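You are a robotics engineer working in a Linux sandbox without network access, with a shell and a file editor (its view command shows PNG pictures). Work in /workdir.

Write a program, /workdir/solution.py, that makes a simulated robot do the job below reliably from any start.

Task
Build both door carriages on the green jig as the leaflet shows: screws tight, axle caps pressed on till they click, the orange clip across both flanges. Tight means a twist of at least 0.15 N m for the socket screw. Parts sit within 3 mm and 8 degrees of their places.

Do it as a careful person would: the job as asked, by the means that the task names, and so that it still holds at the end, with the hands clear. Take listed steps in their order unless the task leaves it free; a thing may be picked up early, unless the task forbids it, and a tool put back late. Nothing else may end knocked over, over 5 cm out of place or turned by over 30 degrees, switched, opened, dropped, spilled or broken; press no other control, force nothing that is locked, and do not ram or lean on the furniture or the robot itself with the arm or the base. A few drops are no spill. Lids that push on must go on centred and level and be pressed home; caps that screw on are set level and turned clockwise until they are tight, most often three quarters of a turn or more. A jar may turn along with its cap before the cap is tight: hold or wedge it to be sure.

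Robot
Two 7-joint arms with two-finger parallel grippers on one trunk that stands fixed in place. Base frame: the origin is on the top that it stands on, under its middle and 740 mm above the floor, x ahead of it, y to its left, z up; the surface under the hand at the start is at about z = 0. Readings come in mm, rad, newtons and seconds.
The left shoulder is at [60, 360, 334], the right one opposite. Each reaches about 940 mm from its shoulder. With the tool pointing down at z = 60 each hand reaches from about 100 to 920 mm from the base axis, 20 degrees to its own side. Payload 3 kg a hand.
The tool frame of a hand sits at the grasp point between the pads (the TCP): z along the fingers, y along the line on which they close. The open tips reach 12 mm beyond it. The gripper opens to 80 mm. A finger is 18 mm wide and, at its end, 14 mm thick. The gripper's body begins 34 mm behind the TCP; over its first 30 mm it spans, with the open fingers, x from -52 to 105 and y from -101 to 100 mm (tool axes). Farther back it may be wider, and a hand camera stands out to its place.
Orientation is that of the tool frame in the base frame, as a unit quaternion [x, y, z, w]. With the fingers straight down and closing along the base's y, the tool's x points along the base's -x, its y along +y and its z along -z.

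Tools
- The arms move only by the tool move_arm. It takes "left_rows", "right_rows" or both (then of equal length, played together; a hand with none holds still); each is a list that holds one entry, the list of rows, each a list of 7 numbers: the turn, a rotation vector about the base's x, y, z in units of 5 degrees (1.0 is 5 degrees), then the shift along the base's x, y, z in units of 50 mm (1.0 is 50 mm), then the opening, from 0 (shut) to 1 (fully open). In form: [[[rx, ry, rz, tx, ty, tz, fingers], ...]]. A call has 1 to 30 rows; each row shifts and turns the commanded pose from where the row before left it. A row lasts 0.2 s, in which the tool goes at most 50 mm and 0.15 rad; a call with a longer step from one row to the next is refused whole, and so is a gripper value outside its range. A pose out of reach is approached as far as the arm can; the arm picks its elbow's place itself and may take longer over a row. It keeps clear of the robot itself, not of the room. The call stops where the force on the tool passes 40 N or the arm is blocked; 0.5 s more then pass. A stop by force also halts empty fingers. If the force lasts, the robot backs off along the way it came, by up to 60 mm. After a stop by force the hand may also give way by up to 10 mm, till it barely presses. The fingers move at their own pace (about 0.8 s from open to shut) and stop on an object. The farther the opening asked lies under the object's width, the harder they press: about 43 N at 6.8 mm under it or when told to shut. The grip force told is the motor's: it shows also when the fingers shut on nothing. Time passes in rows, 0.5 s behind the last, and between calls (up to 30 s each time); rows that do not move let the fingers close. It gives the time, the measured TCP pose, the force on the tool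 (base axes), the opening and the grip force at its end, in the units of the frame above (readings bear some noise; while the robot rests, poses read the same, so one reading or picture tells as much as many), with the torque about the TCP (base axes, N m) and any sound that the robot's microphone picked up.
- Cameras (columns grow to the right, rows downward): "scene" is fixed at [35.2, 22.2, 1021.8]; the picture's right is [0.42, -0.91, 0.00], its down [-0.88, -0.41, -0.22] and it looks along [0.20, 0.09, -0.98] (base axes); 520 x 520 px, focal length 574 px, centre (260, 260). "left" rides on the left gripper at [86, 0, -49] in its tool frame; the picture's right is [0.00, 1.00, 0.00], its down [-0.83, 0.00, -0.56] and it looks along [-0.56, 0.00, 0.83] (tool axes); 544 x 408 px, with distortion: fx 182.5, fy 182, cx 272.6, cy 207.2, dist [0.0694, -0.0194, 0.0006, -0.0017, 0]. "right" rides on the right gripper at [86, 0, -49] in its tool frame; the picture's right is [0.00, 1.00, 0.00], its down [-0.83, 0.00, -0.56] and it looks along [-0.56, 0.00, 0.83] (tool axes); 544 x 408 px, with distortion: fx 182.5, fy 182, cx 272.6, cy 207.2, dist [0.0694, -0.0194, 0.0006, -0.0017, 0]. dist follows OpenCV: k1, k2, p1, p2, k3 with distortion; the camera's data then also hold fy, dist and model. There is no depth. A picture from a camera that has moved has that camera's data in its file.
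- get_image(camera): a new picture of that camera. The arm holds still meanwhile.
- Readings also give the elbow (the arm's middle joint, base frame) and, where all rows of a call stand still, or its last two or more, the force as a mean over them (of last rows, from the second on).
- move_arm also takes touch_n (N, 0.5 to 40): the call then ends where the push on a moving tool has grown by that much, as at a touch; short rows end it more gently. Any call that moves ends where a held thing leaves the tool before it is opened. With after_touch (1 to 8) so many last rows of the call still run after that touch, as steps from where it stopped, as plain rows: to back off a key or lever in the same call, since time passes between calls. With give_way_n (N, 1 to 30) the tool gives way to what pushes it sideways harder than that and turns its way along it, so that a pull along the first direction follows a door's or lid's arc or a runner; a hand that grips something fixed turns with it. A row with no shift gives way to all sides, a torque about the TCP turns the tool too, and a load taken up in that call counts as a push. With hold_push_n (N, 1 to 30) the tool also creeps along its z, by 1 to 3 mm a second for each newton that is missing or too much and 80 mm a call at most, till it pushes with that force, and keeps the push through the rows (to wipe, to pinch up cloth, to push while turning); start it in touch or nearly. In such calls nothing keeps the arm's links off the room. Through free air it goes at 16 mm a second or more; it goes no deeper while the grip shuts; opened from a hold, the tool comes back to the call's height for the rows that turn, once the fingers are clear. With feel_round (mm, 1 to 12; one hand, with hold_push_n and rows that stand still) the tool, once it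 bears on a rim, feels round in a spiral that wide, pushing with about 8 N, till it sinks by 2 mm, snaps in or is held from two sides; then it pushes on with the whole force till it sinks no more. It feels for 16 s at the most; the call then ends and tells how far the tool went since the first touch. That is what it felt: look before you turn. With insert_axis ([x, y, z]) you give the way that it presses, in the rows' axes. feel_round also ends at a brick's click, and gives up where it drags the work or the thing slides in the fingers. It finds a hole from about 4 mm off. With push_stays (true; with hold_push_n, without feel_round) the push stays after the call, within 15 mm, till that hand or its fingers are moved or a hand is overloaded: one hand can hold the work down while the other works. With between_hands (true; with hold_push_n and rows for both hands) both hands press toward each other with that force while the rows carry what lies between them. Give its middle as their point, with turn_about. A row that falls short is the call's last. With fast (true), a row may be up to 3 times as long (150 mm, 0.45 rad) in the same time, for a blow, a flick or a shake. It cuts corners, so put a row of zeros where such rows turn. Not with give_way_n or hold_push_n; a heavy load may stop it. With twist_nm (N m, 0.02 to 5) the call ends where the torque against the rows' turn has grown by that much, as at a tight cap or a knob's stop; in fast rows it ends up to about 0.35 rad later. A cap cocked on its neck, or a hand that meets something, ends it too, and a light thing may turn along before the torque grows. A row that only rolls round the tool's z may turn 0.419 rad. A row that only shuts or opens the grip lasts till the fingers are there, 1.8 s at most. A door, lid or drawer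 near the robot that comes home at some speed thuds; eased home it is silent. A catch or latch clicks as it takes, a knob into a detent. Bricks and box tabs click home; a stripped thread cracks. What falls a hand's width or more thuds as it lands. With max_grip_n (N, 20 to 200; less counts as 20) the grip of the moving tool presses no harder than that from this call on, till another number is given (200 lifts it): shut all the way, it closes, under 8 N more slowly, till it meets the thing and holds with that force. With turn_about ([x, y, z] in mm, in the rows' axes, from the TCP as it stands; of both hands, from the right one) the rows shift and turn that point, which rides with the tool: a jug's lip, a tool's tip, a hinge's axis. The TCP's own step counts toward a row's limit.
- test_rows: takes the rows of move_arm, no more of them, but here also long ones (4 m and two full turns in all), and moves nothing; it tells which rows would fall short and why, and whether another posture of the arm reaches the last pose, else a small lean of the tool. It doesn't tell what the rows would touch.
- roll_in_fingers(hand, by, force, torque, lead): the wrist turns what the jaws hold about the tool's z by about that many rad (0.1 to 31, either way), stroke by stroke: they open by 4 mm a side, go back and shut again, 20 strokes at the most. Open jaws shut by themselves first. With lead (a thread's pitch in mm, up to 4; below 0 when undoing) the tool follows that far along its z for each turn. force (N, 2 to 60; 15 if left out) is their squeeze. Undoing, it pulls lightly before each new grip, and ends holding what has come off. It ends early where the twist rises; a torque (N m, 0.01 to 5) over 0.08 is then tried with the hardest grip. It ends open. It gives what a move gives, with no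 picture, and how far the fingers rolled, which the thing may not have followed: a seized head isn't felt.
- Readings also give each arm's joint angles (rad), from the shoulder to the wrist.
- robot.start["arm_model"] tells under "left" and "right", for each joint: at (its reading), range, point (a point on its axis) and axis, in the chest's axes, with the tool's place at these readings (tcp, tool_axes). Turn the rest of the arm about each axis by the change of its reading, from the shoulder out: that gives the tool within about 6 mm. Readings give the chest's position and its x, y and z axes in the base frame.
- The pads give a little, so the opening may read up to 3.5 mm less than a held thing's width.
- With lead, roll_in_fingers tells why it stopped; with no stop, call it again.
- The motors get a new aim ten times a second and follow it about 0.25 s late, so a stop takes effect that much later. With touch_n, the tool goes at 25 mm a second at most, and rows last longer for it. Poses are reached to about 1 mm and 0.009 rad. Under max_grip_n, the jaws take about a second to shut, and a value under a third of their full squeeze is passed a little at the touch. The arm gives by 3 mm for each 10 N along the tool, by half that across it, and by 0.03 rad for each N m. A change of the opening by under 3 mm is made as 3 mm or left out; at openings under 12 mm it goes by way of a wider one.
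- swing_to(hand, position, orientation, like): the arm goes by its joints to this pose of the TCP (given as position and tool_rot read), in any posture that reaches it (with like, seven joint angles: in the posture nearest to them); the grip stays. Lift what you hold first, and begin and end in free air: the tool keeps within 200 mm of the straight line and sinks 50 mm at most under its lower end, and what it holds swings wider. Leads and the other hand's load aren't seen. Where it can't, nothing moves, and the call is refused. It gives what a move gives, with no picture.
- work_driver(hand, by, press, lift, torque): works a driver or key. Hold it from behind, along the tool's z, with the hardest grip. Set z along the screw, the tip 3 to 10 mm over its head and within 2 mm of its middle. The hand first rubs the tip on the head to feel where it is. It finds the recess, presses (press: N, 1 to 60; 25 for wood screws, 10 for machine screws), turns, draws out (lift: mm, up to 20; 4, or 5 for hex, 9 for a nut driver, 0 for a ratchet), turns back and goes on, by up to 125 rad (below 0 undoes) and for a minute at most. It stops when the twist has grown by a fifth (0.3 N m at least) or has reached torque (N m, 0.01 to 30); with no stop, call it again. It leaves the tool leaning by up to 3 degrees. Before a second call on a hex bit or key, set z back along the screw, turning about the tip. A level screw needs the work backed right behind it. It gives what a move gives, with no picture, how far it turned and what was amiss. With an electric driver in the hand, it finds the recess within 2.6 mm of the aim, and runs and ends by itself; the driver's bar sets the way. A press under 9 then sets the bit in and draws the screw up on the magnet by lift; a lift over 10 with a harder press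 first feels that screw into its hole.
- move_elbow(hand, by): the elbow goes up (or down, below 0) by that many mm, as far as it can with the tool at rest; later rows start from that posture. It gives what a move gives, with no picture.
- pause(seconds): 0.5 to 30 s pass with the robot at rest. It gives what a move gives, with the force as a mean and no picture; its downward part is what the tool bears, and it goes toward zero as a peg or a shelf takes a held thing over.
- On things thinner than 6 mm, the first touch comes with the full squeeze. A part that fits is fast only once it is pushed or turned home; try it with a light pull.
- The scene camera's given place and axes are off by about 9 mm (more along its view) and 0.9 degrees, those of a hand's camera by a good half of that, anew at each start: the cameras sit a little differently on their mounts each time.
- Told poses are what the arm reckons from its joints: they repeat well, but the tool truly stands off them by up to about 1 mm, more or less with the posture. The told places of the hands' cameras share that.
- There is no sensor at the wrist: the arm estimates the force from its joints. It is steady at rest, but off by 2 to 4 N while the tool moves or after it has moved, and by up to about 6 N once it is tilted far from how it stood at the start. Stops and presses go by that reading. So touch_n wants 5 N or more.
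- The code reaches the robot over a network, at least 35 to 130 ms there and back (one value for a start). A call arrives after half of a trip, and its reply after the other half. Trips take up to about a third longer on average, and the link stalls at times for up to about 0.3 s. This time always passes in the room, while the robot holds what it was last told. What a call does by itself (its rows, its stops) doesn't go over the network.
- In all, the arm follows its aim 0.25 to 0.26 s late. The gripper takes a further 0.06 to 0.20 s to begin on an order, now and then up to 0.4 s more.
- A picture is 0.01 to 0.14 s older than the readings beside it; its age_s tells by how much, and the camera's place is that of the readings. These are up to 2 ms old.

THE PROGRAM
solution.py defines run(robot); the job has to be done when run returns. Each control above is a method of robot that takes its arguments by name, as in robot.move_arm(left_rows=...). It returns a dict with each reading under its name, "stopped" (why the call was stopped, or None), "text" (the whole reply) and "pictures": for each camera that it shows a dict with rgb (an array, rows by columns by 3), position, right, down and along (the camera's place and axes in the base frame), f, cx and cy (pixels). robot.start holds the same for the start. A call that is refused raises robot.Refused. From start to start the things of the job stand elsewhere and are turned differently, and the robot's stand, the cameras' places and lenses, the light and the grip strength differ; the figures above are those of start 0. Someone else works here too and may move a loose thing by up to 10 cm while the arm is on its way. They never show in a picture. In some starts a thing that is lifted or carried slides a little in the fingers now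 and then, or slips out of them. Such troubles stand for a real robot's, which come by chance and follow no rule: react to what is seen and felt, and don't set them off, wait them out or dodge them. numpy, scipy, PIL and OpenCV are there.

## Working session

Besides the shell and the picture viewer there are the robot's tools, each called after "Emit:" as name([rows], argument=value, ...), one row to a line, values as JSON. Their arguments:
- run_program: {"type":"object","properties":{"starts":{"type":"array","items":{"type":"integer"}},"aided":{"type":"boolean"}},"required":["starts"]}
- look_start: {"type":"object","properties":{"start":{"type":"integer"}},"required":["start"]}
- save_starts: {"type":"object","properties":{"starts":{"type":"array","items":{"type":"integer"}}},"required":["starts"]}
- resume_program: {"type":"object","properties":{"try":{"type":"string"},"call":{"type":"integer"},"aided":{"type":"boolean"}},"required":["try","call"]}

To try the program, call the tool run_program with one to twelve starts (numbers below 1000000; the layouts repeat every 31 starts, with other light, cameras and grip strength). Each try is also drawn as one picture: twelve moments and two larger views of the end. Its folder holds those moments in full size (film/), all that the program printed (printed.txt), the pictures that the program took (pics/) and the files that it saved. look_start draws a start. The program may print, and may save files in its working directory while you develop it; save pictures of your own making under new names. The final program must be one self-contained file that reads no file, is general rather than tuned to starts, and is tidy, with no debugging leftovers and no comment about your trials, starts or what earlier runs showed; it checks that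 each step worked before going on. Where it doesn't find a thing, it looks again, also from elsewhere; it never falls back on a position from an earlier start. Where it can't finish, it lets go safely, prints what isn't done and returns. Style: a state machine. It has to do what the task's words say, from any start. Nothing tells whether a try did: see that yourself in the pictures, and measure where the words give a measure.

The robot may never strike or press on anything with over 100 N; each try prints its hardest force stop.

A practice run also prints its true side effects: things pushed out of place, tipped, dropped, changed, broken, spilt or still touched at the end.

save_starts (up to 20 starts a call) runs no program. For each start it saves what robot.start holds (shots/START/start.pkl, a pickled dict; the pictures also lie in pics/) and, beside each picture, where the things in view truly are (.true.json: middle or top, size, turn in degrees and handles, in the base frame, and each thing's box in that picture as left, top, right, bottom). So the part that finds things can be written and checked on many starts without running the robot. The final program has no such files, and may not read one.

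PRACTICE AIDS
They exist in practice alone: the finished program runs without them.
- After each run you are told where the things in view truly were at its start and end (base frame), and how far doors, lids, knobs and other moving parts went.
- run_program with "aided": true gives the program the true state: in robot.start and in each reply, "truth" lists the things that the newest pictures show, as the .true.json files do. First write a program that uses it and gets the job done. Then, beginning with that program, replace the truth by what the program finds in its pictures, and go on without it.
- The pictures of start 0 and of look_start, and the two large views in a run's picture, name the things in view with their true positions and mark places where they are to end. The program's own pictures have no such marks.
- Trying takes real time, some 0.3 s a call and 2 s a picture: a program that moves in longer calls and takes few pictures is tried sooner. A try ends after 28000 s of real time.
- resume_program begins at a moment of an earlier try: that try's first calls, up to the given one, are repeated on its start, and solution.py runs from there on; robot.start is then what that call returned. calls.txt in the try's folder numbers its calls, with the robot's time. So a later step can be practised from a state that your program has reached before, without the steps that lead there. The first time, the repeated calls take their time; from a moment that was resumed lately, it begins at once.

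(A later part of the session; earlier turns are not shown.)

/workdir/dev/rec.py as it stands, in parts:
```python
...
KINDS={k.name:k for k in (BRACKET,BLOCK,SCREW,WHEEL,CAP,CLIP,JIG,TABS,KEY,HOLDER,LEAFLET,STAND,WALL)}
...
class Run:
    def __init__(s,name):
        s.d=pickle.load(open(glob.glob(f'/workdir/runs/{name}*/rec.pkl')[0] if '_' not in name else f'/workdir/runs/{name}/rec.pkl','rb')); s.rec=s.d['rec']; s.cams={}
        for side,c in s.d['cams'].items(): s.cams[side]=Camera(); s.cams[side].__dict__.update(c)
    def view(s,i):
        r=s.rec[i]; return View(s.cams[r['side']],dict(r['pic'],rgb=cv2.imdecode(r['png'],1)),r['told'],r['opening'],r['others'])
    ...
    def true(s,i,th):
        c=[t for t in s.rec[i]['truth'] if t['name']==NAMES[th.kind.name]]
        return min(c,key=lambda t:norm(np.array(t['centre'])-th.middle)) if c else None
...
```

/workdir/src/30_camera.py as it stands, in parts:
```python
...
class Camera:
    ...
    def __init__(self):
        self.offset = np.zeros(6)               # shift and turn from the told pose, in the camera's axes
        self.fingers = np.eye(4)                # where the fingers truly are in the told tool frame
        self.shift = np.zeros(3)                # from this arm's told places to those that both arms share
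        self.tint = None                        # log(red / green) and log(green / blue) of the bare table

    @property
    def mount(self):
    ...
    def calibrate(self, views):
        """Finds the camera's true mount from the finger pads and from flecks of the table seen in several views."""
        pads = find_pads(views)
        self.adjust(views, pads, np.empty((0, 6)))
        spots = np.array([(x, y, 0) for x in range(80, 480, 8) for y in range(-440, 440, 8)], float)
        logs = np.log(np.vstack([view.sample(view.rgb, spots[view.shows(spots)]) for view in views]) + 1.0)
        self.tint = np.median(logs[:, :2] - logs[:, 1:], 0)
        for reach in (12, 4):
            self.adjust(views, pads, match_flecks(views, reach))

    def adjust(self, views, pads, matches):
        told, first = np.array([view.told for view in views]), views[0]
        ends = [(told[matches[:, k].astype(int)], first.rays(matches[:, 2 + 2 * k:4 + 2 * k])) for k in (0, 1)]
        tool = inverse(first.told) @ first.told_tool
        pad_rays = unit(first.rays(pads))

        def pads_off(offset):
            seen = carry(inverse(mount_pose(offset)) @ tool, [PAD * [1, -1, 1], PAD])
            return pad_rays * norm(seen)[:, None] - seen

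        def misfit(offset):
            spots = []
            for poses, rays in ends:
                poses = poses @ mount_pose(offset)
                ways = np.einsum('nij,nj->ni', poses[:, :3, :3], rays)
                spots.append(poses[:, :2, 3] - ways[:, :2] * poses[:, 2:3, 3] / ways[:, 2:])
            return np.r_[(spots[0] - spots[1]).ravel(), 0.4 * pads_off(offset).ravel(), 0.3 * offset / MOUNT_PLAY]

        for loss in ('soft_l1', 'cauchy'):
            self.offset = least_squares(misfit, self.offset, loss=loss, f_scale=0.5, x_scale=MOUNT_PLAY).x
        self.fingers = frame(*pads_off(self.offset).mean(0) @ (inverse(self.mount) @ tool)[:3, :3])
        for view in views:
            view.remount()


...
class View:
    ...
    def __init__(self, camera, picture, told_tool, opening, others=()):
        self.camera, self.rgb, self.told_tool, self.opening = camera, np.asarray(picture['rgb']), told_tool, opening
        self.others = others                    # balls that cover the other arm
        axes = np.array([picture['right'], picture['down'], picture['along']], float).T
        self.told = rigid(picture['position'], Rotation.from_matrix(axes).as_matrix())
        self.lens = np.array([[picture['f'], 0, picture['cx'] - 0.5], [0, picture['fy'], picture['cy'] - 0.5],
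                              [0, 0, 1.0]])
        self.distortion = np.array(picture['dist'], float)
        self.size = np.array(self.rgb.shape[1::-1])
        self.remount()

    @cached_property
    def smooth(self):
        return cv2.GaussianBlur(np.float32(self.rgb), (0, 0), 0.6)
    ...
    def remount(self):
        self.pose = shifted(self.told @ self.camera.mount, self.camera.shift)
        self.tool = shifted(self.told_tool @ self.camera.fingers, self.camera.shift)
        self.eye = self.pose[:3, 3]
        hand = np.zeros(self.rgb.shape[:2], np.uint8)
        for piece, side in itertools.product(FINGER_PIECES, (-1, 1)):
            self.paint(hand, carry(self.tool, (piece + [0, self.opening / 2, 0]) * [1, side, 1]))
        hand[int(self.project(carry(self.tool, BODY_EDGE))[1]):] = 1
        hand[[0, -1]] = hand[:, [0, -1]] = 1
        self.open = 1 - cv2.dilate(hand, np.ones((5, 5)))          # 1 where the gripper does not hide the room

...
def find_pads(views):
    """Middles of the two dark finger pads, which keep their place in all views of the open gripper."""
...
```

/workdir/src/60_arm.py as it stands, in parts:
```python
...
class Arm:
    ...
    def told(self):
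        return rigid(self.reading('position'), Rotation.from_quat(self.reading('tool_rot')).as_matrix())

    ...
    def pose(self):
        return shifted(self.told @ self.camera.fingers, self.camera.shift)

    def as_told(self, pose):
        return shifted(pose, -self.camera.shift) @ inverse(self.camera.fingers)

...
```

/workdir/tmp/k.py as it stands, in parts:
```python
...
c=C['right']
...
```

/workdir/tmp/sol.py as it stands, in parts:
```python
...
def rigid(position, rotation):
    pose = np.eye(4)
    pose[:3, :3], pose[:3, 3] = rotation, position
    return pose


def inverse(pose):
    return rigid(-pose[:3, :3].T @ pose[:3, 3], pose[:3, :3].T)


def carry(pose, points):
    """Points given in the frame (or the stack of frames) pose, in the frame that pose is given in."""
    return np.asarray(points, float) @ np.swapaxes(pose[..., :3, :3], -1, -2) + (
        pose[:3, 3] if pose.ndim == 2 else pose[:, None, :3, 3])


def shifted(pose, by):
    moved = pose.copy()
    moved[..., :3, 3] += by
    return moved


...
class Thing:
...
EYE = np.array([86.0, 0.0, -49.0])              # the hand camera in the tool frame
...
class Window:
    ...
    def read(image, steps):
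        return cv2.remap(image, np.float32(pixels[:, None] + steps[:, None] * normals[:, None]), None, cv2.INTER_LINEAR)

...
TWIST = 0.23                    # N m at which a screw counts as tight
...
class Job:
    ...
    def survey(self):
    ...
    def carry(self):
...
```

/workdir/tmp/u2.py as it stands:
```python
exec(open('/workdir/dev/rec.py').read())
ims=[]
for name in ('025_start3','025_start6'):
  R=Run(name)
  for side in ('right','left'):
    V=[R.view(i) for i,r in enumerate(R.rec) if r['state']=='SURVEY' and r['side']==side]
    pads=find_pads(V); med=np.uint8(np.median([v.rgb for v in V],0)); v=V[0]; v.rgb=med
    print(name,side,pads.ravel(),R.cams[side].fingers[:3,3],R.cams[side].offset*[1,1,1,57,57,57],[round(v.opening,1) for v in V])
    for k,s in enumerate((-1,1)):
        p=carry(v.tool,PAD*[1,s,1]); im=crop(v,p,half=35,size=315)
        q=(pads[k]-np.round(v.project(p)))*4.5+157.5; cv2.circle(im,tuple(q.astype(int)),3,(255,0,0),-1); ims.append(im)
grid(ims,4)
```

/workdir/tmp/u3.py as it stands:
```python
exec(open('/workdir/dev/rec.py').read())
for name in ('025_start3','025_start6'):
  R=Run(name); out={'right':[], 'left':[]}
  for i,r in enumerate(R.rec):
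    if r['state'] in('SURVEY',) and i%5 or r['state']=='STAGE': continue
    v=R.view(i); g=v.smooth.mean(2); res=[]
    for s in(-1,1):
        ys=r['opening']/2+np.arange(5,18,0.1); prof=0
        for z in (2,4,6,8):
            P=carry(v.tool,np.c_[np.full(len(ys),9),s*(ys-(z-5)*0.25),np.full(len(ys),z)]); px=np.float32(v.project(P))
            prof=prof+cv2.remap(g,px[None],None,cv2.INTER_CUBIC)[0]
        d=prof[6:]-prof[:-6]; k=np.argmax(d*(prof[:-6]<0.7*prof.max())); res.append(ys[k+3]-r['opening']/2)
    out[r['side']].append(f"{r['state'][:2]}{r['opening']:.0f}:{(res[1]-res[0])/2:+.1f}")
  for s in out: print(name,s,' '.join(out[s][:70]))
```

```bash
cd /workdir; cat > tmp/u4.py <<'E'
exec(open('/workdir/dev/rec.py').read())
np.set_printoptions(precision=2)
for name in ('025_start3','025_start6'):
  R=Run(name)
  for side in ('right','left'):
    D=[];A=[];P=[]
    for i,r in enumerate(R.rec):
        if r['side']==side:
            p=r['pic']; T=r['told']; D.append(np.array(p['position'])-carry(T,EYE)); P.append(T)
            A.append(Rotation.from_matrix(T[:3,:3].T@np.array([p['right'],p['down'],p['along']]).T).as_rotvec())
    D=np.array(D);P=np.array(P); A=Rotation.from_rotvec(A); 
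    X=np.concatenate([np.tile(np.eye(3),(len(D),1,1)),P[:,:3,:3]],2).reshape(-1,6); c=np.linalg.lstsq(X,D.ravel(),rcond=None)[0]
    print(name,side,'mean',D.mean(0),'sd',D.std(0),'base/tool',c,'res',(D.ravel()-X@c).reshape(-1,3).std(0),'rot sd',np.degrees((A*A.mean().inv()).as_rotvec().std(0)))
for k in range(12):
    st,L,T=survey(k); o=[]
    for side in ('right','left'):
        D=np.array([np.array(o['pictures'][h]['position'])-carry(rigid(r[h+'_position'],Rotation.from_quat(r[h+'_tool_rot']).as_matrix()),EYE) for h,o,r in L if h==side]); o.append((D.mean(0),D.std(0)))
    print(k,o)
E
python tmp/u4.py | sed 's/array//g'
```

```text
025_start3 right mean [-0.42 -0.36 -0.25] sd [0.18 0.17 0.17] base/tool [-0.42 -0.33 -0.22  0.04  0.02  0.04] res [0.18 0.16 0.17] rot sd [0.07 0.06 0.05]
025_start3 left mean [ 0.67 -0.65 -0.17] sd [0.16 0.15 0.17] base/tool [ 0.67 -0.65 -0.11 -0.01  0.02  0.06] res [0.16 0.15 0.17] rot sd [0.07 0.08 0.05]
025_start6 right mean [-0.74 -0.25 -0.35] sd [0.15 0.14 0.14] base/tool [-0.75 -0.24 -0.32 -0.04 -0.02  0.04] res [0.15 0.14 0.14] rot sd [0.09 0.07 0.05]
025_start6 left mean [ 0.58 -1.18 -0.29] sd [0.16 0.16 0.18] base/tool [ 0.56 -1.2  -0.16  0.01  0.05  0.13] res [0.15 0.16 0.18] rot sd [0.08 0.06 0.06]
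0 [(([-0.43,  0.15, -0.21]), ([0.12, 0.13, 0.09])), (([-0.06, -0.83, -0.17]), ([0.2 , 0.15, 0.19]))]
1 [(([-0.2 , -0.53, -0.29]), ([0.25, 0.14, 0.13])), (([ 0.81, -0.25, -0.26]), ([0.11, 0.07, 0.12]))]
2 [(([-0.52, -0.4 , -0.29]), ([0.07, 0.2 , 0.15])), (([ 0.35, -0.71, -0.44]), ([0.16, 0.24, 0.14]))]
3 [(([-0.37, -0.33, -0.26]), ([0.18, 0.18, 0.09])), (([ 0.66, -0.66, -0.28]), ([0.1 , 0.22, 0.13]))]
4 [(([ 1.16,  0.02, -3.23]), ([0.87, 0.79, 0.28])), (([-0.15,  1.37, -0.27]), ([0.2 , 0.16, 0.1 ]))]
5 [(([-0.4 , -0.33, -0.35]), ([0.2 , 0.13, 0.17])), (([ 0.35, -0.73, -0.16]), ([0.16, 0.2 , 0.1 ]))]
6 [(([-0.67, -0.2 , -0.37]), ([0.2 , 0.14, 0.12])), (([ 0.58, -1.15, -0.22]), ([0.18, 0.15, 0.22]))]
7 [(([ 0.61, -0.02, -0.26]), ([0.14, 0.16, 0.13])), (([-0.2 ,  0.95, -0.13]), ([0.08, 0.17, 0.13]))]
8 [(([-0.77,  0.03, -0.28]), ([0.11, 0.17, 0.16])), (([-0.06, -1.12, -0.31]), ([0.19, 0.11, 0.14]))]
9 [(([-0.49,  0.3 , -0.2 ]), ([0.2 , 0.13, 0.18])), (([-0.46, -0.9 , -0.18]), ([0.17, 0.17, 0.17]))]
10 [(([ 0.41,  0.18, -0.15]), ([0.24, 0.21, 0.12])), (([-0.59,  0.78, -0.23]), ([0.14, 0.23, 0.1 ]))]
11 [(([-0.45,  0.09, -0.21]), ([0.2 , 0.13, 0.2 ])), (([-0.25, -0.72, -0.16]), ([0.18, 0.13, 0.11]))]
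```

```bash
cd /workdir; cat > dev/lg.sh <<'E'
#!/bin/bash
# lg.sh run from to
awk -v a=$2 -v b=$3 '{ if (match($0,/#[0-9]+/)) n=substr($0,RSTART+1,RLENGTH-1)+0; if (n>=a && n<=b) print }' /workdir/runs/$1/log.txt | sed -E 's/stopped in row [0-9]* \([a-z]* hand\)://; s/; the commanded.*//; s/the force on the tool changed by as much as was asked/TOUCH/; s/the torque grew by the amount asked/TWIST/; s/move_ //; s/^ +/ /; s/-0\.0/0/g; s/\.0([],])/\1/g; s/, /,/g' | cut -c1-200
E
chmod +x dev/lg.sh; dev/lg.sh 025_start3 428 462; dev/lg.sh 025_start3 500 530;  dev/lg.sh 025_start6 0 2000 | grep -B3 -A2 "its limit"
```

```text
 #428 564.8 r n=28  at [407.4,-444.5,303.9] F[-1.3,-1.4,0.9] op 26.0 
 #429 570.0 r n=23  at [245.2,-654.8,270.2] F[-0.1,-0.9,2.8] op 26.0 
 #430 576.2 l n=28  at [446.4,-11,198.7] F[0.5,-0.5,-1.8] op 27.9 
 #431 578.0 l n=6  at [375.4,-47.1,69] F[1.2,1.9,-1.8] op 27.9 
 #432 579.8 swing l n=0  at [375.8,-47.1,67.8] F[0.4,-2.3,-1.7] op 27.9 
 #433 look l [105]
 refit screw ['ON_TOP'] moved [-0.1,0,0] turn [0,0,0.7] sup 0.49 out 0.71 shown 1.00 -> [390.7,-18.3,5.4] -116.3 TRUE d=[-0.7,0.3,-0.4] yaw=5.0 tilt=79
== PICK screw in the block on the left bracket #433
 #434 581.2 l n=3  at [383.3,-36,39.3] F[0.1,0,-1.8] op 27.9 
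 #435 583.1 l n=7 {'touch_n': 9} at [386.8,-28.5,16.5] F[-1.3,-2.9,-0.4] op 27.9 
 #436 584.1 l n=1  at [386.7,-28.4,16.4] F[-1.4,-2.7,-0.5] op 11.8 
 #437 look l [106]
 refit screw ['GRIPPED'] moved [0.1,0.2,0] turn [0,0,0] sup 0.28 out 0.52 shown 0.72 -> [390.5,-18,5.4] -116.3 TRUE d=[1.5,0,0.6] yaw=3.0 tilt=81
 #438 585.5 l n=4  at [377.8,-45.8,68.3] F[-0.2,-1,-2.5] op 11.8 
== CARRY screw in the block on the left bracket #438
 #439 590.2 l n=20  at [269.3,53.5,84.2] F[-0.8,1.4,0.5] op 11.8 
 #440 look l [107]
 refit screw ['STEADY'] moved [0.2,-0.4,-0.3] turn [0,0,0] sup 0.23 out 0.45 shown 0.73 -> [260.3,53.9,70.9] 179.3 TRUE d=[0.7,0.1,0.1] yaw=-17.0 tilt=2
 refit screw ['SLID'] moved [-1.4,-0.4,-1] turn [0,-2.8,0] sup 0.27 out 0.47 shown 0.74 -> [258.7,53.9,70.2] 179.3 TRUE d=[2.3,0.1,0.8] yaw=-17.0 tilt=2
 refit block ['SETTLED'] moved [0.6,0.5,0] turn [0,0,0.4] sup 0.37 out 0.88 shown 1.00 -> [274,54.5,33] -89.8 TRUE d=[-1,0.5,0] yaw=-90.0 tilt=0
 #441 591.4 l n=3  at [269.6,53.9,65.6] F[1.9,0.2,-0.2] op 11.8 
== FIT screw in the block on the left bracket #441
 #442 look l [108]
 refit screw ['STEADY'] moved [0.1,-0.3,-0.2] turn [0,0,0] sup 0.15 out 0.53 shown 0.72 -> [260.5,54.3,52.4] 179.7 TRUE d=[0.5,-0.3,-0.4] yaw=-16.0 tilt=2
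 refit screw ['SLID'] moved [0.3,-0.4,-1.3] turn [0,-1.4,0] sup 0.22 out 0.54 shown 0.74 -> [260.7,54.2,51.3] 179.7 TRUE d=[0.3,-0.2,0.7] yaw=-16.0 tilt=2
 refit block ['SETTLED'] moved [0.2,0,0] turn [0,0,0] sup 0.37 out 0.86 shown 1.00 -> [274.2,54.6,33] -89.8 TRUE d=[-1.2,0.4,0] yaw=-90.0 tilt=0
 #443 592.5 l n=2  at [270.6,53.4,66.5] F[1.2,1.1,-0.4] op 11.8 
 #444 593.4 l n=2  at [269.6,53.9,65.6] F[1.3,1,-0.5] op 11.8 
 #445 594.7 l n=9 {'touch_n': 7} at [269.6,53.9,62.6] F[2,0.1,-0.3] op 11.8 [" TOUCH
 #446 602.4 l n=3 {'hold_push_n': 8,'feel_round': 4} at [266.8,55.1,51.2] F[1,0.3,-1.2] op 11.7 ['the left tool went since the first touch: [-2.8,1.5,-11.2]',' it sank and bears again,or is held from 
 #447 603.6 l n=2 {'touch_n': 7} at [266.9,55.1,51.3] F[0.7,-0.6,-1.4] op 11.7 [" TOUCH
 #448 605.1 l n=1  at [266.9,55.1,51.3] F[0.8,-0.6,-2.1] op 19.8 
 #449 606.7 l n=5  at [279,55.4,89.3] F[1.1,1.7,-2.1] op 19.8 
== CHECK screw in the block on the left bracket #449
 #450 look l [109]
 refit screw ['SETTLED'] moved [-0.3,-0.2,0] turn [0,0,0] sup 0.31 out 0.37 shown 1.00 -> [260.4,54.3,35] -89.8 TRUE d=[-0.4,0.7,0] yaw=-17.0 tilt=0
== CHOOSE screw in the block on the left bracket #450
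== TIGHTEN screw in the block on the left bracket #450
 #451 609.0 l n=8  at [261.1,54,87.4] F[2,-0.9,-0.3] op 19.8 
 #452 look l [110]
 refit screw ['SETTLED'] moved [0.6,-0.4,0] turn [0,0,0] sup 0.74 out 0.34 shown 1.00 -> [261,53.9,35] -89.8 TRUE d=[-1,1.1,0] yaw=-17.0 tilt=0
 #453 611.0 l n=7  at [263,53.3,65.7] F[2.4,0.9,-0.6] op 19.8 
 #454 612.0 l n=2  at [262.1,53.6,66.4] F[2.9,1.7,-0.8] op 19.8 
 #455 613.3 l n=4 {'touch_n': 9} at [262.1,53.6,52.3] F[1.5,0.7,0.6] op 19.8 
 #456 614.3 l n=1  at [261,54.9,51.6] F[-2.6,4.6,0.6] op 12.2 
 #457 615.6 l n=4 {'twist_nm': 0.23} at [261.2,54,51.3] F[-3,-1.1,-0.6] op 12.1 
 #458 616.6 l n=1  at [262.4,53.9,51.4] F[0.1,-1.5,-1.7] op 19.1 
 #459 618.0 l n=4  at [262.3,53.9,51.8] F[2.5,-0.6,-0.5] op 19.1 
 #460 618.9 l n=1  at [261.1,55.2,51.1] F[0.8,3.2,0.1] op 12.3 
 #461 620.2 l n=4 {'twist_nm': 0.23} at [261.3,54,51.1] F[-2,-0.4,-0.9] op 12.3 
 #462 621.2 l n=1  at [262.3,53.6,52.3] F[0.2,-0.2,-0.7] op 19.2 
 #500 670.2 l n=1  at [261.5,55.3,51.2] F[-2.5,2.8,0.8] op 12.1 
 #501 671.7 l n=4 {'twist_nm': 0.23} at [261.7,54.2,51.8] F[0.4,3.2,-0.1] op 12.1 
 #502 672.6 l n=1  at [262.3,53.4,52.3] F[0.7,0.8,-0.4] op 19.1 
 #503 674.0 l n=4  at [262.7,53.7,52.2] F[2.5,0.6,-1.1] op 19.1 
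 #504 675.2 l n=1  at [261.6,55.5,51.7] F[-1.1,3.7,-0.3] op 11.8 
 #505 676.5 l n=4 {'twist_nm': 0.23} at [261.8,54,51.7] F[-1.5,3.6,-1.7] op 11.6 
 #506 678.0 l n=1  at [262.4,53.7,52] F[1.3,0.3,-0.7] op 18.6 
 #507 679.3 l n=4  at [262.1,53.5,52] F[1.1,0.2,-1.8] op 18.6 
 #508 680.5 l n=1  at [261.1,55.1,52.1] F[-2.4,4.7,0.6] op 10.5 
 #509 681.8 l n=4 {'twist_nm': 0.23} at [261.1,54.6,51.9] F[-3.2,3.9,0.3] op 10.7 
 #510 683.7 l n=1  at [261.1,54.7,51.8] F[-0.4,0.7,-1.4] op 18.6 
 #511 685.2 l n=4  at [262,53.6,51.8] F[2,-0.5,-2.2] op 18.6 
 #512 686.1 l n=1  at [260.7,55,52.1] F[-1.3,3,0.9] op 10.5 
 #513 687.5 l n=4 {'twist_nm': 0.23} at [260.7,54.8,51.9] F[-3.6,4,1.9] op 10.7 
 #514 689.0 l n=1  at [260.8,54.8,51.8] F[0.8,0.8,-0.1] op 18.6 
 #515 690.4 l n=4  at [262.6,53.8,52.4] F[5.2,-0.8,-2.3] op 18.6 
 #516 691.5 l n=1  at [261.2,55.1,51.8] F[0.1,3.3,-0.9] op 10.5 
 #517 692.9 l n=4 {'twist_nm': 0.23} at [261,54.8,51.5] F[3.2,-1,-0.1] op 10.5 [' TWIST
 #518 693.8 l n=1  at [261,54.9,51.4] F[2.6,-0.5,0] op 18.5 
 #519 694.8 l n=2  at [261.3,54.8,51.1] F[1.6,0.1,-0.9] op 18.5 
 #520 695.5 l n=1  at [261.6,53.6,52.9] F[1.9,-0.1,-1] op 18.5 
 #521 696.5 l n=1  at [260.5,54.6,52.1] F[-1.4,3.5,0] op 11.8 
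 #522 697.9 l n=4 {'twist_nm': 0.23} at [261.7,54.2,52.2] F[1.5,1.5,1.9] op 10.7 [' TWIST
 #523 698.9 l n=1  at [261.7,54.2,52.1] F[1.6,0.9,0.8] op 18.6 
 #524 700.0 l n=3  at [261.9,53.9,51.9] F[1.5,0,-2.6] op 18.6 
 #525 701.4 l n=1  at [261.2,55.1,51.6] F[-1.3,3.3,-0.8] op 11.7 
 #526 702.9 l n=4 {'twist_nm': 0.23} at [262,54.3,52] F[1.3,-0.7,-0.9] op 10.7 [' TWIST
 #527 704.0 l n=1  at [262,54.3,51.9] F[0.7,-0.8,-1.1] op 18.6 
 #528 705.2 l n=3  at [262,54.7,87] F[0.9,0.7,0.2] op 18.6 
 #529 look l [111]
 refit screw ['SETTLED'] moved [-0.7,-0.7,0] turn [0,0,0] sup 0.67 out 0.35 shown 1.00 -> [260.1,53.8,31] -89.8 TRUE d=[-0.1,1.2,0] yaw=-36.0 tilt=0
== CHOOSE screw in the block on the left bracket #529
 grip screw [438.3,-309.5,5.4] right direct=False yaw 15 tilt -0 skew 0 site 21.6,0 op 28.0 cost 2.3 cpu 0.9
== APPROACH screw in the block on the right bracket #529
 #530 712.4 l n=28  at [346.7,579.7,232.1] F[1.5,0,-1.4] op 18.6 
 #618 899.5 l n=2  at [333.4,143.1,58.2] F[0.2,0.1,-0.2] op 14.6 
 #619 901.1 l n=6 {'touch_n': 7} at [334,143.1,53.6] F[0.5,-0.3,2] op 14.6 [" TOUCH
 #620 904.6 l n=15 {'touch_n': 30} at [334.7,143,50.7] F[-0.8,2.2,-1.1] op 14.6 [" TOUCH
 #621 918.6 l n=3 {'hold_push_n': 25,'feel_round': 3} at [332.1,143,49.2] F[1.1,0.2,0.2] op 14.6 ['the left tool went since the first touch: [-1.5,-0.3,-0.1]',' the force on the tool passed its limit 
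 !! TROUBLE the cap on the left axle of the right bracket did not click
== RECOVER cap on the left axle of the right bracket #621
```

```bash
cd /workdir; python - <<'E'
p='/workdir/src/30_camera.py'; s=open(p).read()
s=s.replace('''        self.offset = np.zeros(6)               # shift and turn from the told pose, in the camera's axes
        self.fingers = np.eye(4)                # where the fingers truly are in the told tool frame
        self.shift = np.zeros(3)                # from this arm's told places to those that both arms share
''','''        self.offset = np.zeros(6)               # shift and turn from the told pose, in the camera's axes
        self.told_mount = None                  # the told camera in the told tool frame
        self.lag = np.zeros(3)                  # from the told places of the tool to those of the camera
        self.shift = np.zeros(3)                # from the camera's told places to those that both arms share
        self.fingers = np.eye(4)                # where the fingers truly are in the told tool frame
''')
s=s.replace('''        pads = find_pads(views)
        self.adjust(views, pads, np.empty((0, 6)))
''','''        tools, told = np.array([view.told_tool for view in views]), np.array([view.told for view in views])
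        terms = np.concatenate([np.tile(np.eye(3), (len(views), 1, 1)), tools[:, :3, :3]], 2).reshape(-1, 6)
        found = np.linalg.lstsq(np.vstack([terms, np.eye(6)[:3] / 2]), np.r_[(told - tools)[:, :3, 3].ravel(), 0, 0, 0])[0]
        turn = Rotation.from_matrix(np.swapaxes(tools[:, :3, :3], 1, 2) @ told[:, :3, :3]).mean()
        self.lag, self.told_mount = found[:3], rigid(found[3:], turn.as_matrix())
        pads = find_pads(views)
        self.adjust(views, pads, np.empty((0, 6)))
''')
s=s.replace('''        tool = inverse(first.told) @ first.told_tool
''','''        tool = inverse(self.told_mount)
''')
s=s.replace('''        self.size = np.array(self.rgb.shape[1::-1])
        self.remount()
''','''        self.size = np.array(self.rgb.shape[1::-1])
        if camera.told_mount is None:
            camera.told_mount = inverse(told_tool) @ self.told
        self.remount()
''')
s=s.replace('''        self.tool = shifted(self.told_tool @ self.camera.fingers, self.camera.shift)
''','''        self.tool = shifted(self.told @ inverse(self.camera.told_mount) @ self.camera.fingers, self.camera.shift)
''')
open(p,'w').write(s)
p='/workdir/src/60_arm.py'; s=open(p).read()
s=s.replace('''shifted(self.told @ self.camera.fingers, self.camera.shift)''','''shifted(self.told @ self.camera.fingers, self.camera.lag + self.camera.shift)''')
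s=s.replace('''shifted(pose, -self.camera.shift)''','''shifted(pose, -self.camera.lag - self.camera.shift)''')
open(p,'w').write(s)
p='/workdir/dev/rec.py'; s=open(p).read()
s=s.replace('''    def view(s,i):''','''        for side,c in s.cams.items():
            if c.told_mount is None:
                sh=c.shift; c.__init__(); c.calibrate([s.view(i) for i,r in enumerate(s.rec) if r['side']==side and r['state']=='SURVEY']); c.shift=sh
    def view(s,i):''')
open(p,'w').write(s)
E
python -c "import numpy; print(numpy.__version__)"; python tmp/u3.py | cut -c1-700; python tmp/u2.py
```

```text
2.3.5
025_start3 right SU80:+0.0 SU80:+0.1 AP19:-0.1 SE80:+0.2 AP37:-0.2 PI21:+0.2 SE80:+0.1 AP37:-0.0 PI21:+0.1 AP37:+0.0 PI21:-0.1 AP37:-0.1 PI21:+0.2 AP37:+0.2 PI21:+0.2 AP37:+0.0 PI21:+0.2 AP37:+0.0 PI21:-0.1 AP37:+0.0 PI21:+0.1 AP37:+0.1 PI21:-0.1 AP37:+0.0 PI21:+0.2 AP37:+0.0 PI21:-0.1 AP37:+0.1 PI21:+0.2 AP37:+0.1 PI21:-0.1 AP37:+0.0 PI21:-0.1 AP37:+0.1 PI21:-0.1 AP37:+0.0 PI21:-0.1 AP37:+0.1 PI21:+0.2 AP37:+0.0 PI21:+0.1 AP37:-0.1 AP37:+0.1 PI21:-0.1 AP37:+0.0 AP37:+0.1 PI21:+0.1 CA21:+0.1 FI21:+0.1 CH28:-0.0 AP37:+0.1 PI22:+0.1 CA22:+0.1 FI22:+0.1 CH29:+0.2 AP29:+0.2 PI12:+0.0 AP29:-0.1 PI12:-0.0 AP31:-0.1 PI15:+0.1
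025_start3 left SU80:-0.1 SU80:+0.0 AP19:-0.1 PI4:+2.7 CA4:+0.0 FI4:+0.0 CH13:+0.0 AP19:-0.2 PI4:+2.5 CA4:-0.0 FI4:-0.1 CH13:+0.0 AP28:+0.0 PI12:+0.0 CA12:+0.0 FI12:+0.0 CH20:-0.1 TI20:-0.1 TI19:-0.1 AP28:-0.1 PI12:-0.1 CA12:-0.1 FI12:-0.3 CH20:-0.1 TI20:-0.1 TI19:-0.2 AP49:+0.0 PI33:-0.1 CA33:-0.1 FI33:+0.0 CH41:-0.1 AP49:+0.0 PI33:+0.0 CA33:+0.0 FI33:+0.1 CH40:-0.1 AP49:+0.1 PI33:+0.0 SE80:+0.1 AP49:-0.2 PI32:-0.2 SE80:-0.2 AP49:+0.0 PI33:+0.0 CA33:+0.0 FI33:+0.0 CH41:-0.1 AP49:+0.0 PI33:+0.0 SE80:-0.1 AP49:+0.1 PI32:+0.0 CA32:+0.0 FI32:+0.0 CH41:-0.1 AP31:-0.3 PI15:+0.0 CA15:+0.0 FI15:-0.1 CH23:+0.1 AP31:-0.1 PI15:+0.0 CA15:+0.0 FI15:-0.2 CA15:+0.0 FI15:-0.2 AP32:-0.1 AP32:-0.1 PI15:-0.2 
025_start6 right SU80:+0.0 SU80:+0.0 AP19:+0.1 PI4:+0.1 CA4:+0.2 FI4:+0.2 CH13:+0.1 AP19:+0.2 PI4:+0.2 CA4:-0.0 FI4:+0.1 CH13:+0.1 AP37:+0.1 PI21:-0.1 AP37:+0.1 AP37:-0.1 PI21:-0.0 AP37:+0.1 PI21:-0.1 CA21:-0.1 FI21:-0.1 CH28:+0.1 AP37:-0.2 PI21:-0.1 CA21:-0.1 FI21:-0.1 CH28:+0.1 AP28:-0.1 PI12:+0.0 CA12:+0.0 FI12:-2.6 CH20:+0.2 TI20:+0.2 TI19:-0.0 AP28:+0.1 PI12:+0.1 AP29:-0.1 PI12:-0.1 CA12:+0.1 FI12:+0.1 CH20:+0.1 TI20:+0.1 TI19:+0.1 AP49:+0.1 PI33:+0.1 CA33:-0.1 FI33:-0.1 CH40:+0.1
025_start6 left SU80:-0.1 SU80:-0.1 AP19:-0.2 PI4:+0.0 AP49:+0.1 PI32:+0.0 CA32:+0.0 FI32:+0.0 CH40:-0.1 AP49:+0.1 PI33:+0.1 CA33:+0.0 FI33:+0.1 CH40:-0.1 AP49:+0.2 PI32:+0.0 AP49:+0.1 AP49:+0.1 PI33:+0.2 CA33:+0.1 FI33:+0.2 CH41:-0.1 AP31:-0.0 PI15:+0.0 CA15:+0.0 FI15:+0.0 CH23:+0.1 AP31:-0.0 PI15:-0.1 CA15:+0.1 FI15:-0.1 CH23:+0.0 AP32:-0.0 PI15:+0.1 CA15:+0.1 FI15:+0.1 CA15:+0.1 FI15:+0.2
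025_start3 right [172.9 296.9 366.7 294.4] [-0.2 -0.  -0.4] [ 1.6  0.2  3.  -0.4 -0.2  0.5] [80.0, 80.0, 80.0, 80.0, 80.0, 80.0, 80.0, 80.0, 80.0, 80.0]
025_start3 left [185.5 297.9 373.5 295.9] [-0.1  0.1 -0.3] [-3.1 -1.   0.1  0.1  0.   0.5] [80.0, 80.0, 80.0, 80.0, 80.0, 80.0, 80.0, 80.0, 80.0, 80.0]
025_start6 right [186.  300.3 358.9 301. ] [-0.2 -0.2 -0.4] [ 0.7 -7.4 -7.6 -0.3 -0.6 -0. ] [80.0, 80.0, 80.0, 80.0, 80.0, 80.0, 80.0, 80.0, 80.0, 80.0]
025_start6 left [166.3 298.3 357.  297.7] [-0.1 -0.4 -0.3] [ 4.  -1.2  1.1 -0.   0.2 -0.1] [80.0, 80.0, 80.0, 80.0, 80.0, 80.0, 80.0, 80.0, 80.0, 80.0]
```

```bash
cd /workdir; cat > tmp/u5.py <<'E'
exec(open('/workdir/dev/rec.py').read())
for name in sys.argv[1:]:
  R=Run(name); line=''
  for i,r in enumerate(R.rec):
    if r['state']=='PICK':
        print(line); cam=R.cams[r['side']]; nxt=R.rec[i+1]; line=f"{i} {r['side'][0]} "
        if not nxt['load']: line+='dropped'; continue
        kind=KINDS[nxt['load'][0]]; line+=kind.name; P0=nxt['load'][1]
    elif not r['load'] or r['state']=='SURVEY': continue
    T=shifted(r['told'],cam.lag); t=R.true(i,Thing(kind,T@P0))
    if t: line+=f" | {r['state'][0]} {carry(inverse(T),t['centre'])} t{t['tilt']}"
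E
python tmp/u5.py 025_start3 025_start6 | cut -c1-220
```

```text
21 l bracket | P [ 2.  31.5  6.8] t0 | C [ 1.3 31.3  6.6] t0 | F [ 1.1 31.2  6.8] t0
28 l bracket | P [25.1 31.9 14.5] t0 | C [24.8 31.1 14.8] t0 | F [24.9 30.6 14.4] t0
33 r block | P [-2.  -0.7  4. ] t0 | S [-2.5  0.3  3.7] t0
37 r block | P [-1.4 -0.7  5. ] t0 | S [-0.4 -0.6  5.2] t0
40 r block | P [-0.7  0.1  5.1] t0 | S [-1.1 -0.8  4.4] t0
43 r block | P [-1.8 -0.8  3.9] t0 | S [-1.7 -0.5  3.7] t0
46 r block | P [-2.7 -0.8  4.3] t0 | S [-2.  -0.3  4. ] t0
49 r block | P [-0.7  0.2  4.2] t0 | S [-0.4  0.   3.9] t0
52 r block | P [-1.9 -1.   4.4] t0 | S [-1.2 -0.6  4.3] t0
55 r block | P [-1.1 -0.1  4.8] t0 | S [-0.6 -0.6  4.9] t0
58 r block | P [-3.1 -0.3  4. ] t0 | S [-3.1 -0.3  3.8] t0
61 r block | P [-1.2 -0.6  4. ] t0 | S [-1.5 -0.3  3.4] t0
64 r block | P [-0.5 -0.5  4.8] t0 | S [-1.5 -0.3  4.8] t0
67 r block | P [-2.   0.2  4.2] t0 | S [-1.9 -0.4  3.2] t0
70 r block | P [-0.9 -0.8  3.7] t0 | S [-1.5 -0.8  3.8] t0
73 r block | P [-0.8  0.2  5.4] t0 | S [-1.1 -0.4  5.7] t0
76 r block | P [-1.6 -0.8  4.6] t0 | S [-1.6 -0.4  4.3] t0
79 r block | P [-0.8 -0.3  4.5] t0 | S [-0.8 -0.7  4.2] t0
82 r block | P [-0.8 -0.8  4.3] t0 | S [-1.2 -0.1  3.9] t0
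85 r block | P [-1.  -0.4  4.9] t0 | S [-0.8 -0.2  4.9] t0
89 r block | P [-1.2 -0.5  4.5] t0 | S [-1.4 -0.   4.5] t0
93 r block | P [-1.3 -0.2  5.1] t0 | C [0.2 1.  5.5] t0 | F [0.3 0.8 5.4] t1
98 r block | P [-14.9  -0.5   4.8] t0 | C [-13.7  -0.6   5.5] t0 | F [-14.4  -0.9   4.8] t1
103 r screw | P [ 8.9 -0.7  7.6] t81 | S [ 8.4 -0.9  8.1] t81
106 l screw | P [ 2.5 -0.8 15.4] t81 | C [ 0.9 -1.1 15.6] t2 | F [ 1.  -0.8 16.1] t2
113 r screw | P [-10.3   1.    7.5] t79 | S [-10.2   0.8   7.4] t79
116 l screw | P [ 1.5 -0.8 15.5] t81 | C [ 0.7 -0.7 15.7] t3 | F [ 0.3 -0.3 15.7] t3
123 l wheel | P [-0.7 -0.1  7.1] t0 | C [-0.3 -0.3  7.2] t0 | F [ 0.3 -1.   6.7] t2
128 l wheel | P [2.8 0.5 7.3] t0 | C [ 1.9 -0.6  7.6] t1 | F [ 1.9 -0.9  6.9] t2
133 l dropped
136 l dropped
139 l wheel | P [ 0.6 -1.   7.5] t0 | C [ 0.8 -0.9  7.7] t0 | F [ 0.6 -0.4  7.4] t2
144 l dropped
147 l wheel | P [1.6 0.4 8.3] t0 | C [ 0.6 -0.2 13.2] t1 | F [ 1.  -0.2 12.6] t2
152 l cap | P [ 0.1 -0.6  8.3] t0 | C [ 0.  -0.2  8. ] t0 | F [-0.3 -1.   8.4] t0
157 l cap | P [ 0.3 -0.3  7.8] t1 | C [ 0.3 -0.8  7.6] t0 | F [-0.5 -0.1  8. ] t1 | C [ 0.8 -0.4  4.7] t9 | F [ 0.3 -0.2  5.7] t5 | S [ 0.2 -0.8  4.2] t3
165 l cap | P [ 0.7 -0.8  7.7] t0 | C [ 1.1 -0.4  7.6] t0 | F [ 0.4 -0.6  7.5] t0
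170 l cap | P [2.4 0.3 7.8] t0 | C [ 2.4 -0.9  7.6] t0 | F [ 1.5 -0.1  7.7] t0
175 r cap | P [-6.3  0.6  9.1] t0 | S [-5.9  0.3  9.8] t0
179 l cap | P [-0.9 -0.7  8.1] t1 | C [-0.3 -0.4  8. ] t1 | F [-0.3 -0.2  7.3] t1

21 r bracket | P [-0.1 30.9  6.9] t0 | C [-0.3 31.4  6.7] t0 | F [ 0.3 31.5  7. ] t0
26 l bracket | P [  0.8 -30.2   7.2] t0 | S [  0.9 -30.6   7.6] t0
29 r bracket | P [  0.5 -30.8   7.2] t0 | C [ -0.9 -32.1   7.4] t0 | F [ -1.5 -31.6   7. ] t0
34 r block | P [-0.8  0.3  3.8] t0 | S [-0.3  0.9  3.8] t0
38 r block | P [-0.2  0.9  5.3] t0 | S [0.2 1.2 4.6] t0
41 r block | P [0.3 0.2 4.3] t0 | C [-0.4  0.3  4.6] t0 | F [-0.5 -0.   4.7] t0
46 r block | P [0.5 0.7 4.1] t0 | C [0.2 0.4 3.6] t0 | F [-0.4  0.7  4.2] t1
51 r screw | P [-1.  -0.8 15.8] t79 | C [-0.4 -0.9 15.4] t0 | F [ 0.  -0.1 16. ] t2
58 r screw | P [6.9 0.3 9.2] t79 | S [6.7 1.2 8.8] t79
61 r screw | P [ 0.4 -0.1 15.5] t80 | C [ 1.  -0.6 15.3] t1 | F [ 1.3 -0.7 16.1] t1
68 r wheel | P [ 1.8 -0.1  8. ] t0 | C [2.2 0.2 7.7] t0 | F [ 1.4 -0.2  7.7] t0
73 l wheel | P [0.5 1.7 8.7] t0 | C [ 1.6 -0.3  8. ] t0 | F [ 1.9 -0.8  8.6] t1
78 l wheel | P [ 3.5 -0.7  8.7] t0 | C [ 3.4 -0.   8.8] t0 | F [ 2.9 -0.1  8.7] t0
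83 l wheel | P [-0.3  1.2 11.2] t0 | S [-0.6  1.3 11.2] t0
87 l wheel | P [3.5 1.  8.6] t0 | C [ 3.5 -1.1  8.8] t1 | F [ 3.5 -0.4  8.8] t0
92 l cap | P [ 0.3 -0.7  9.5] t0 | C [ 0.6 -0.4  9.6] t0 | F [ 1.  -0.3  9.3] t2
97 l cap | P [-0.6 -1.3  8.3] t0 | C [ 0.9 -0.3  8.5] t0 | F [ 1.  -0.7  7.9] t0
```

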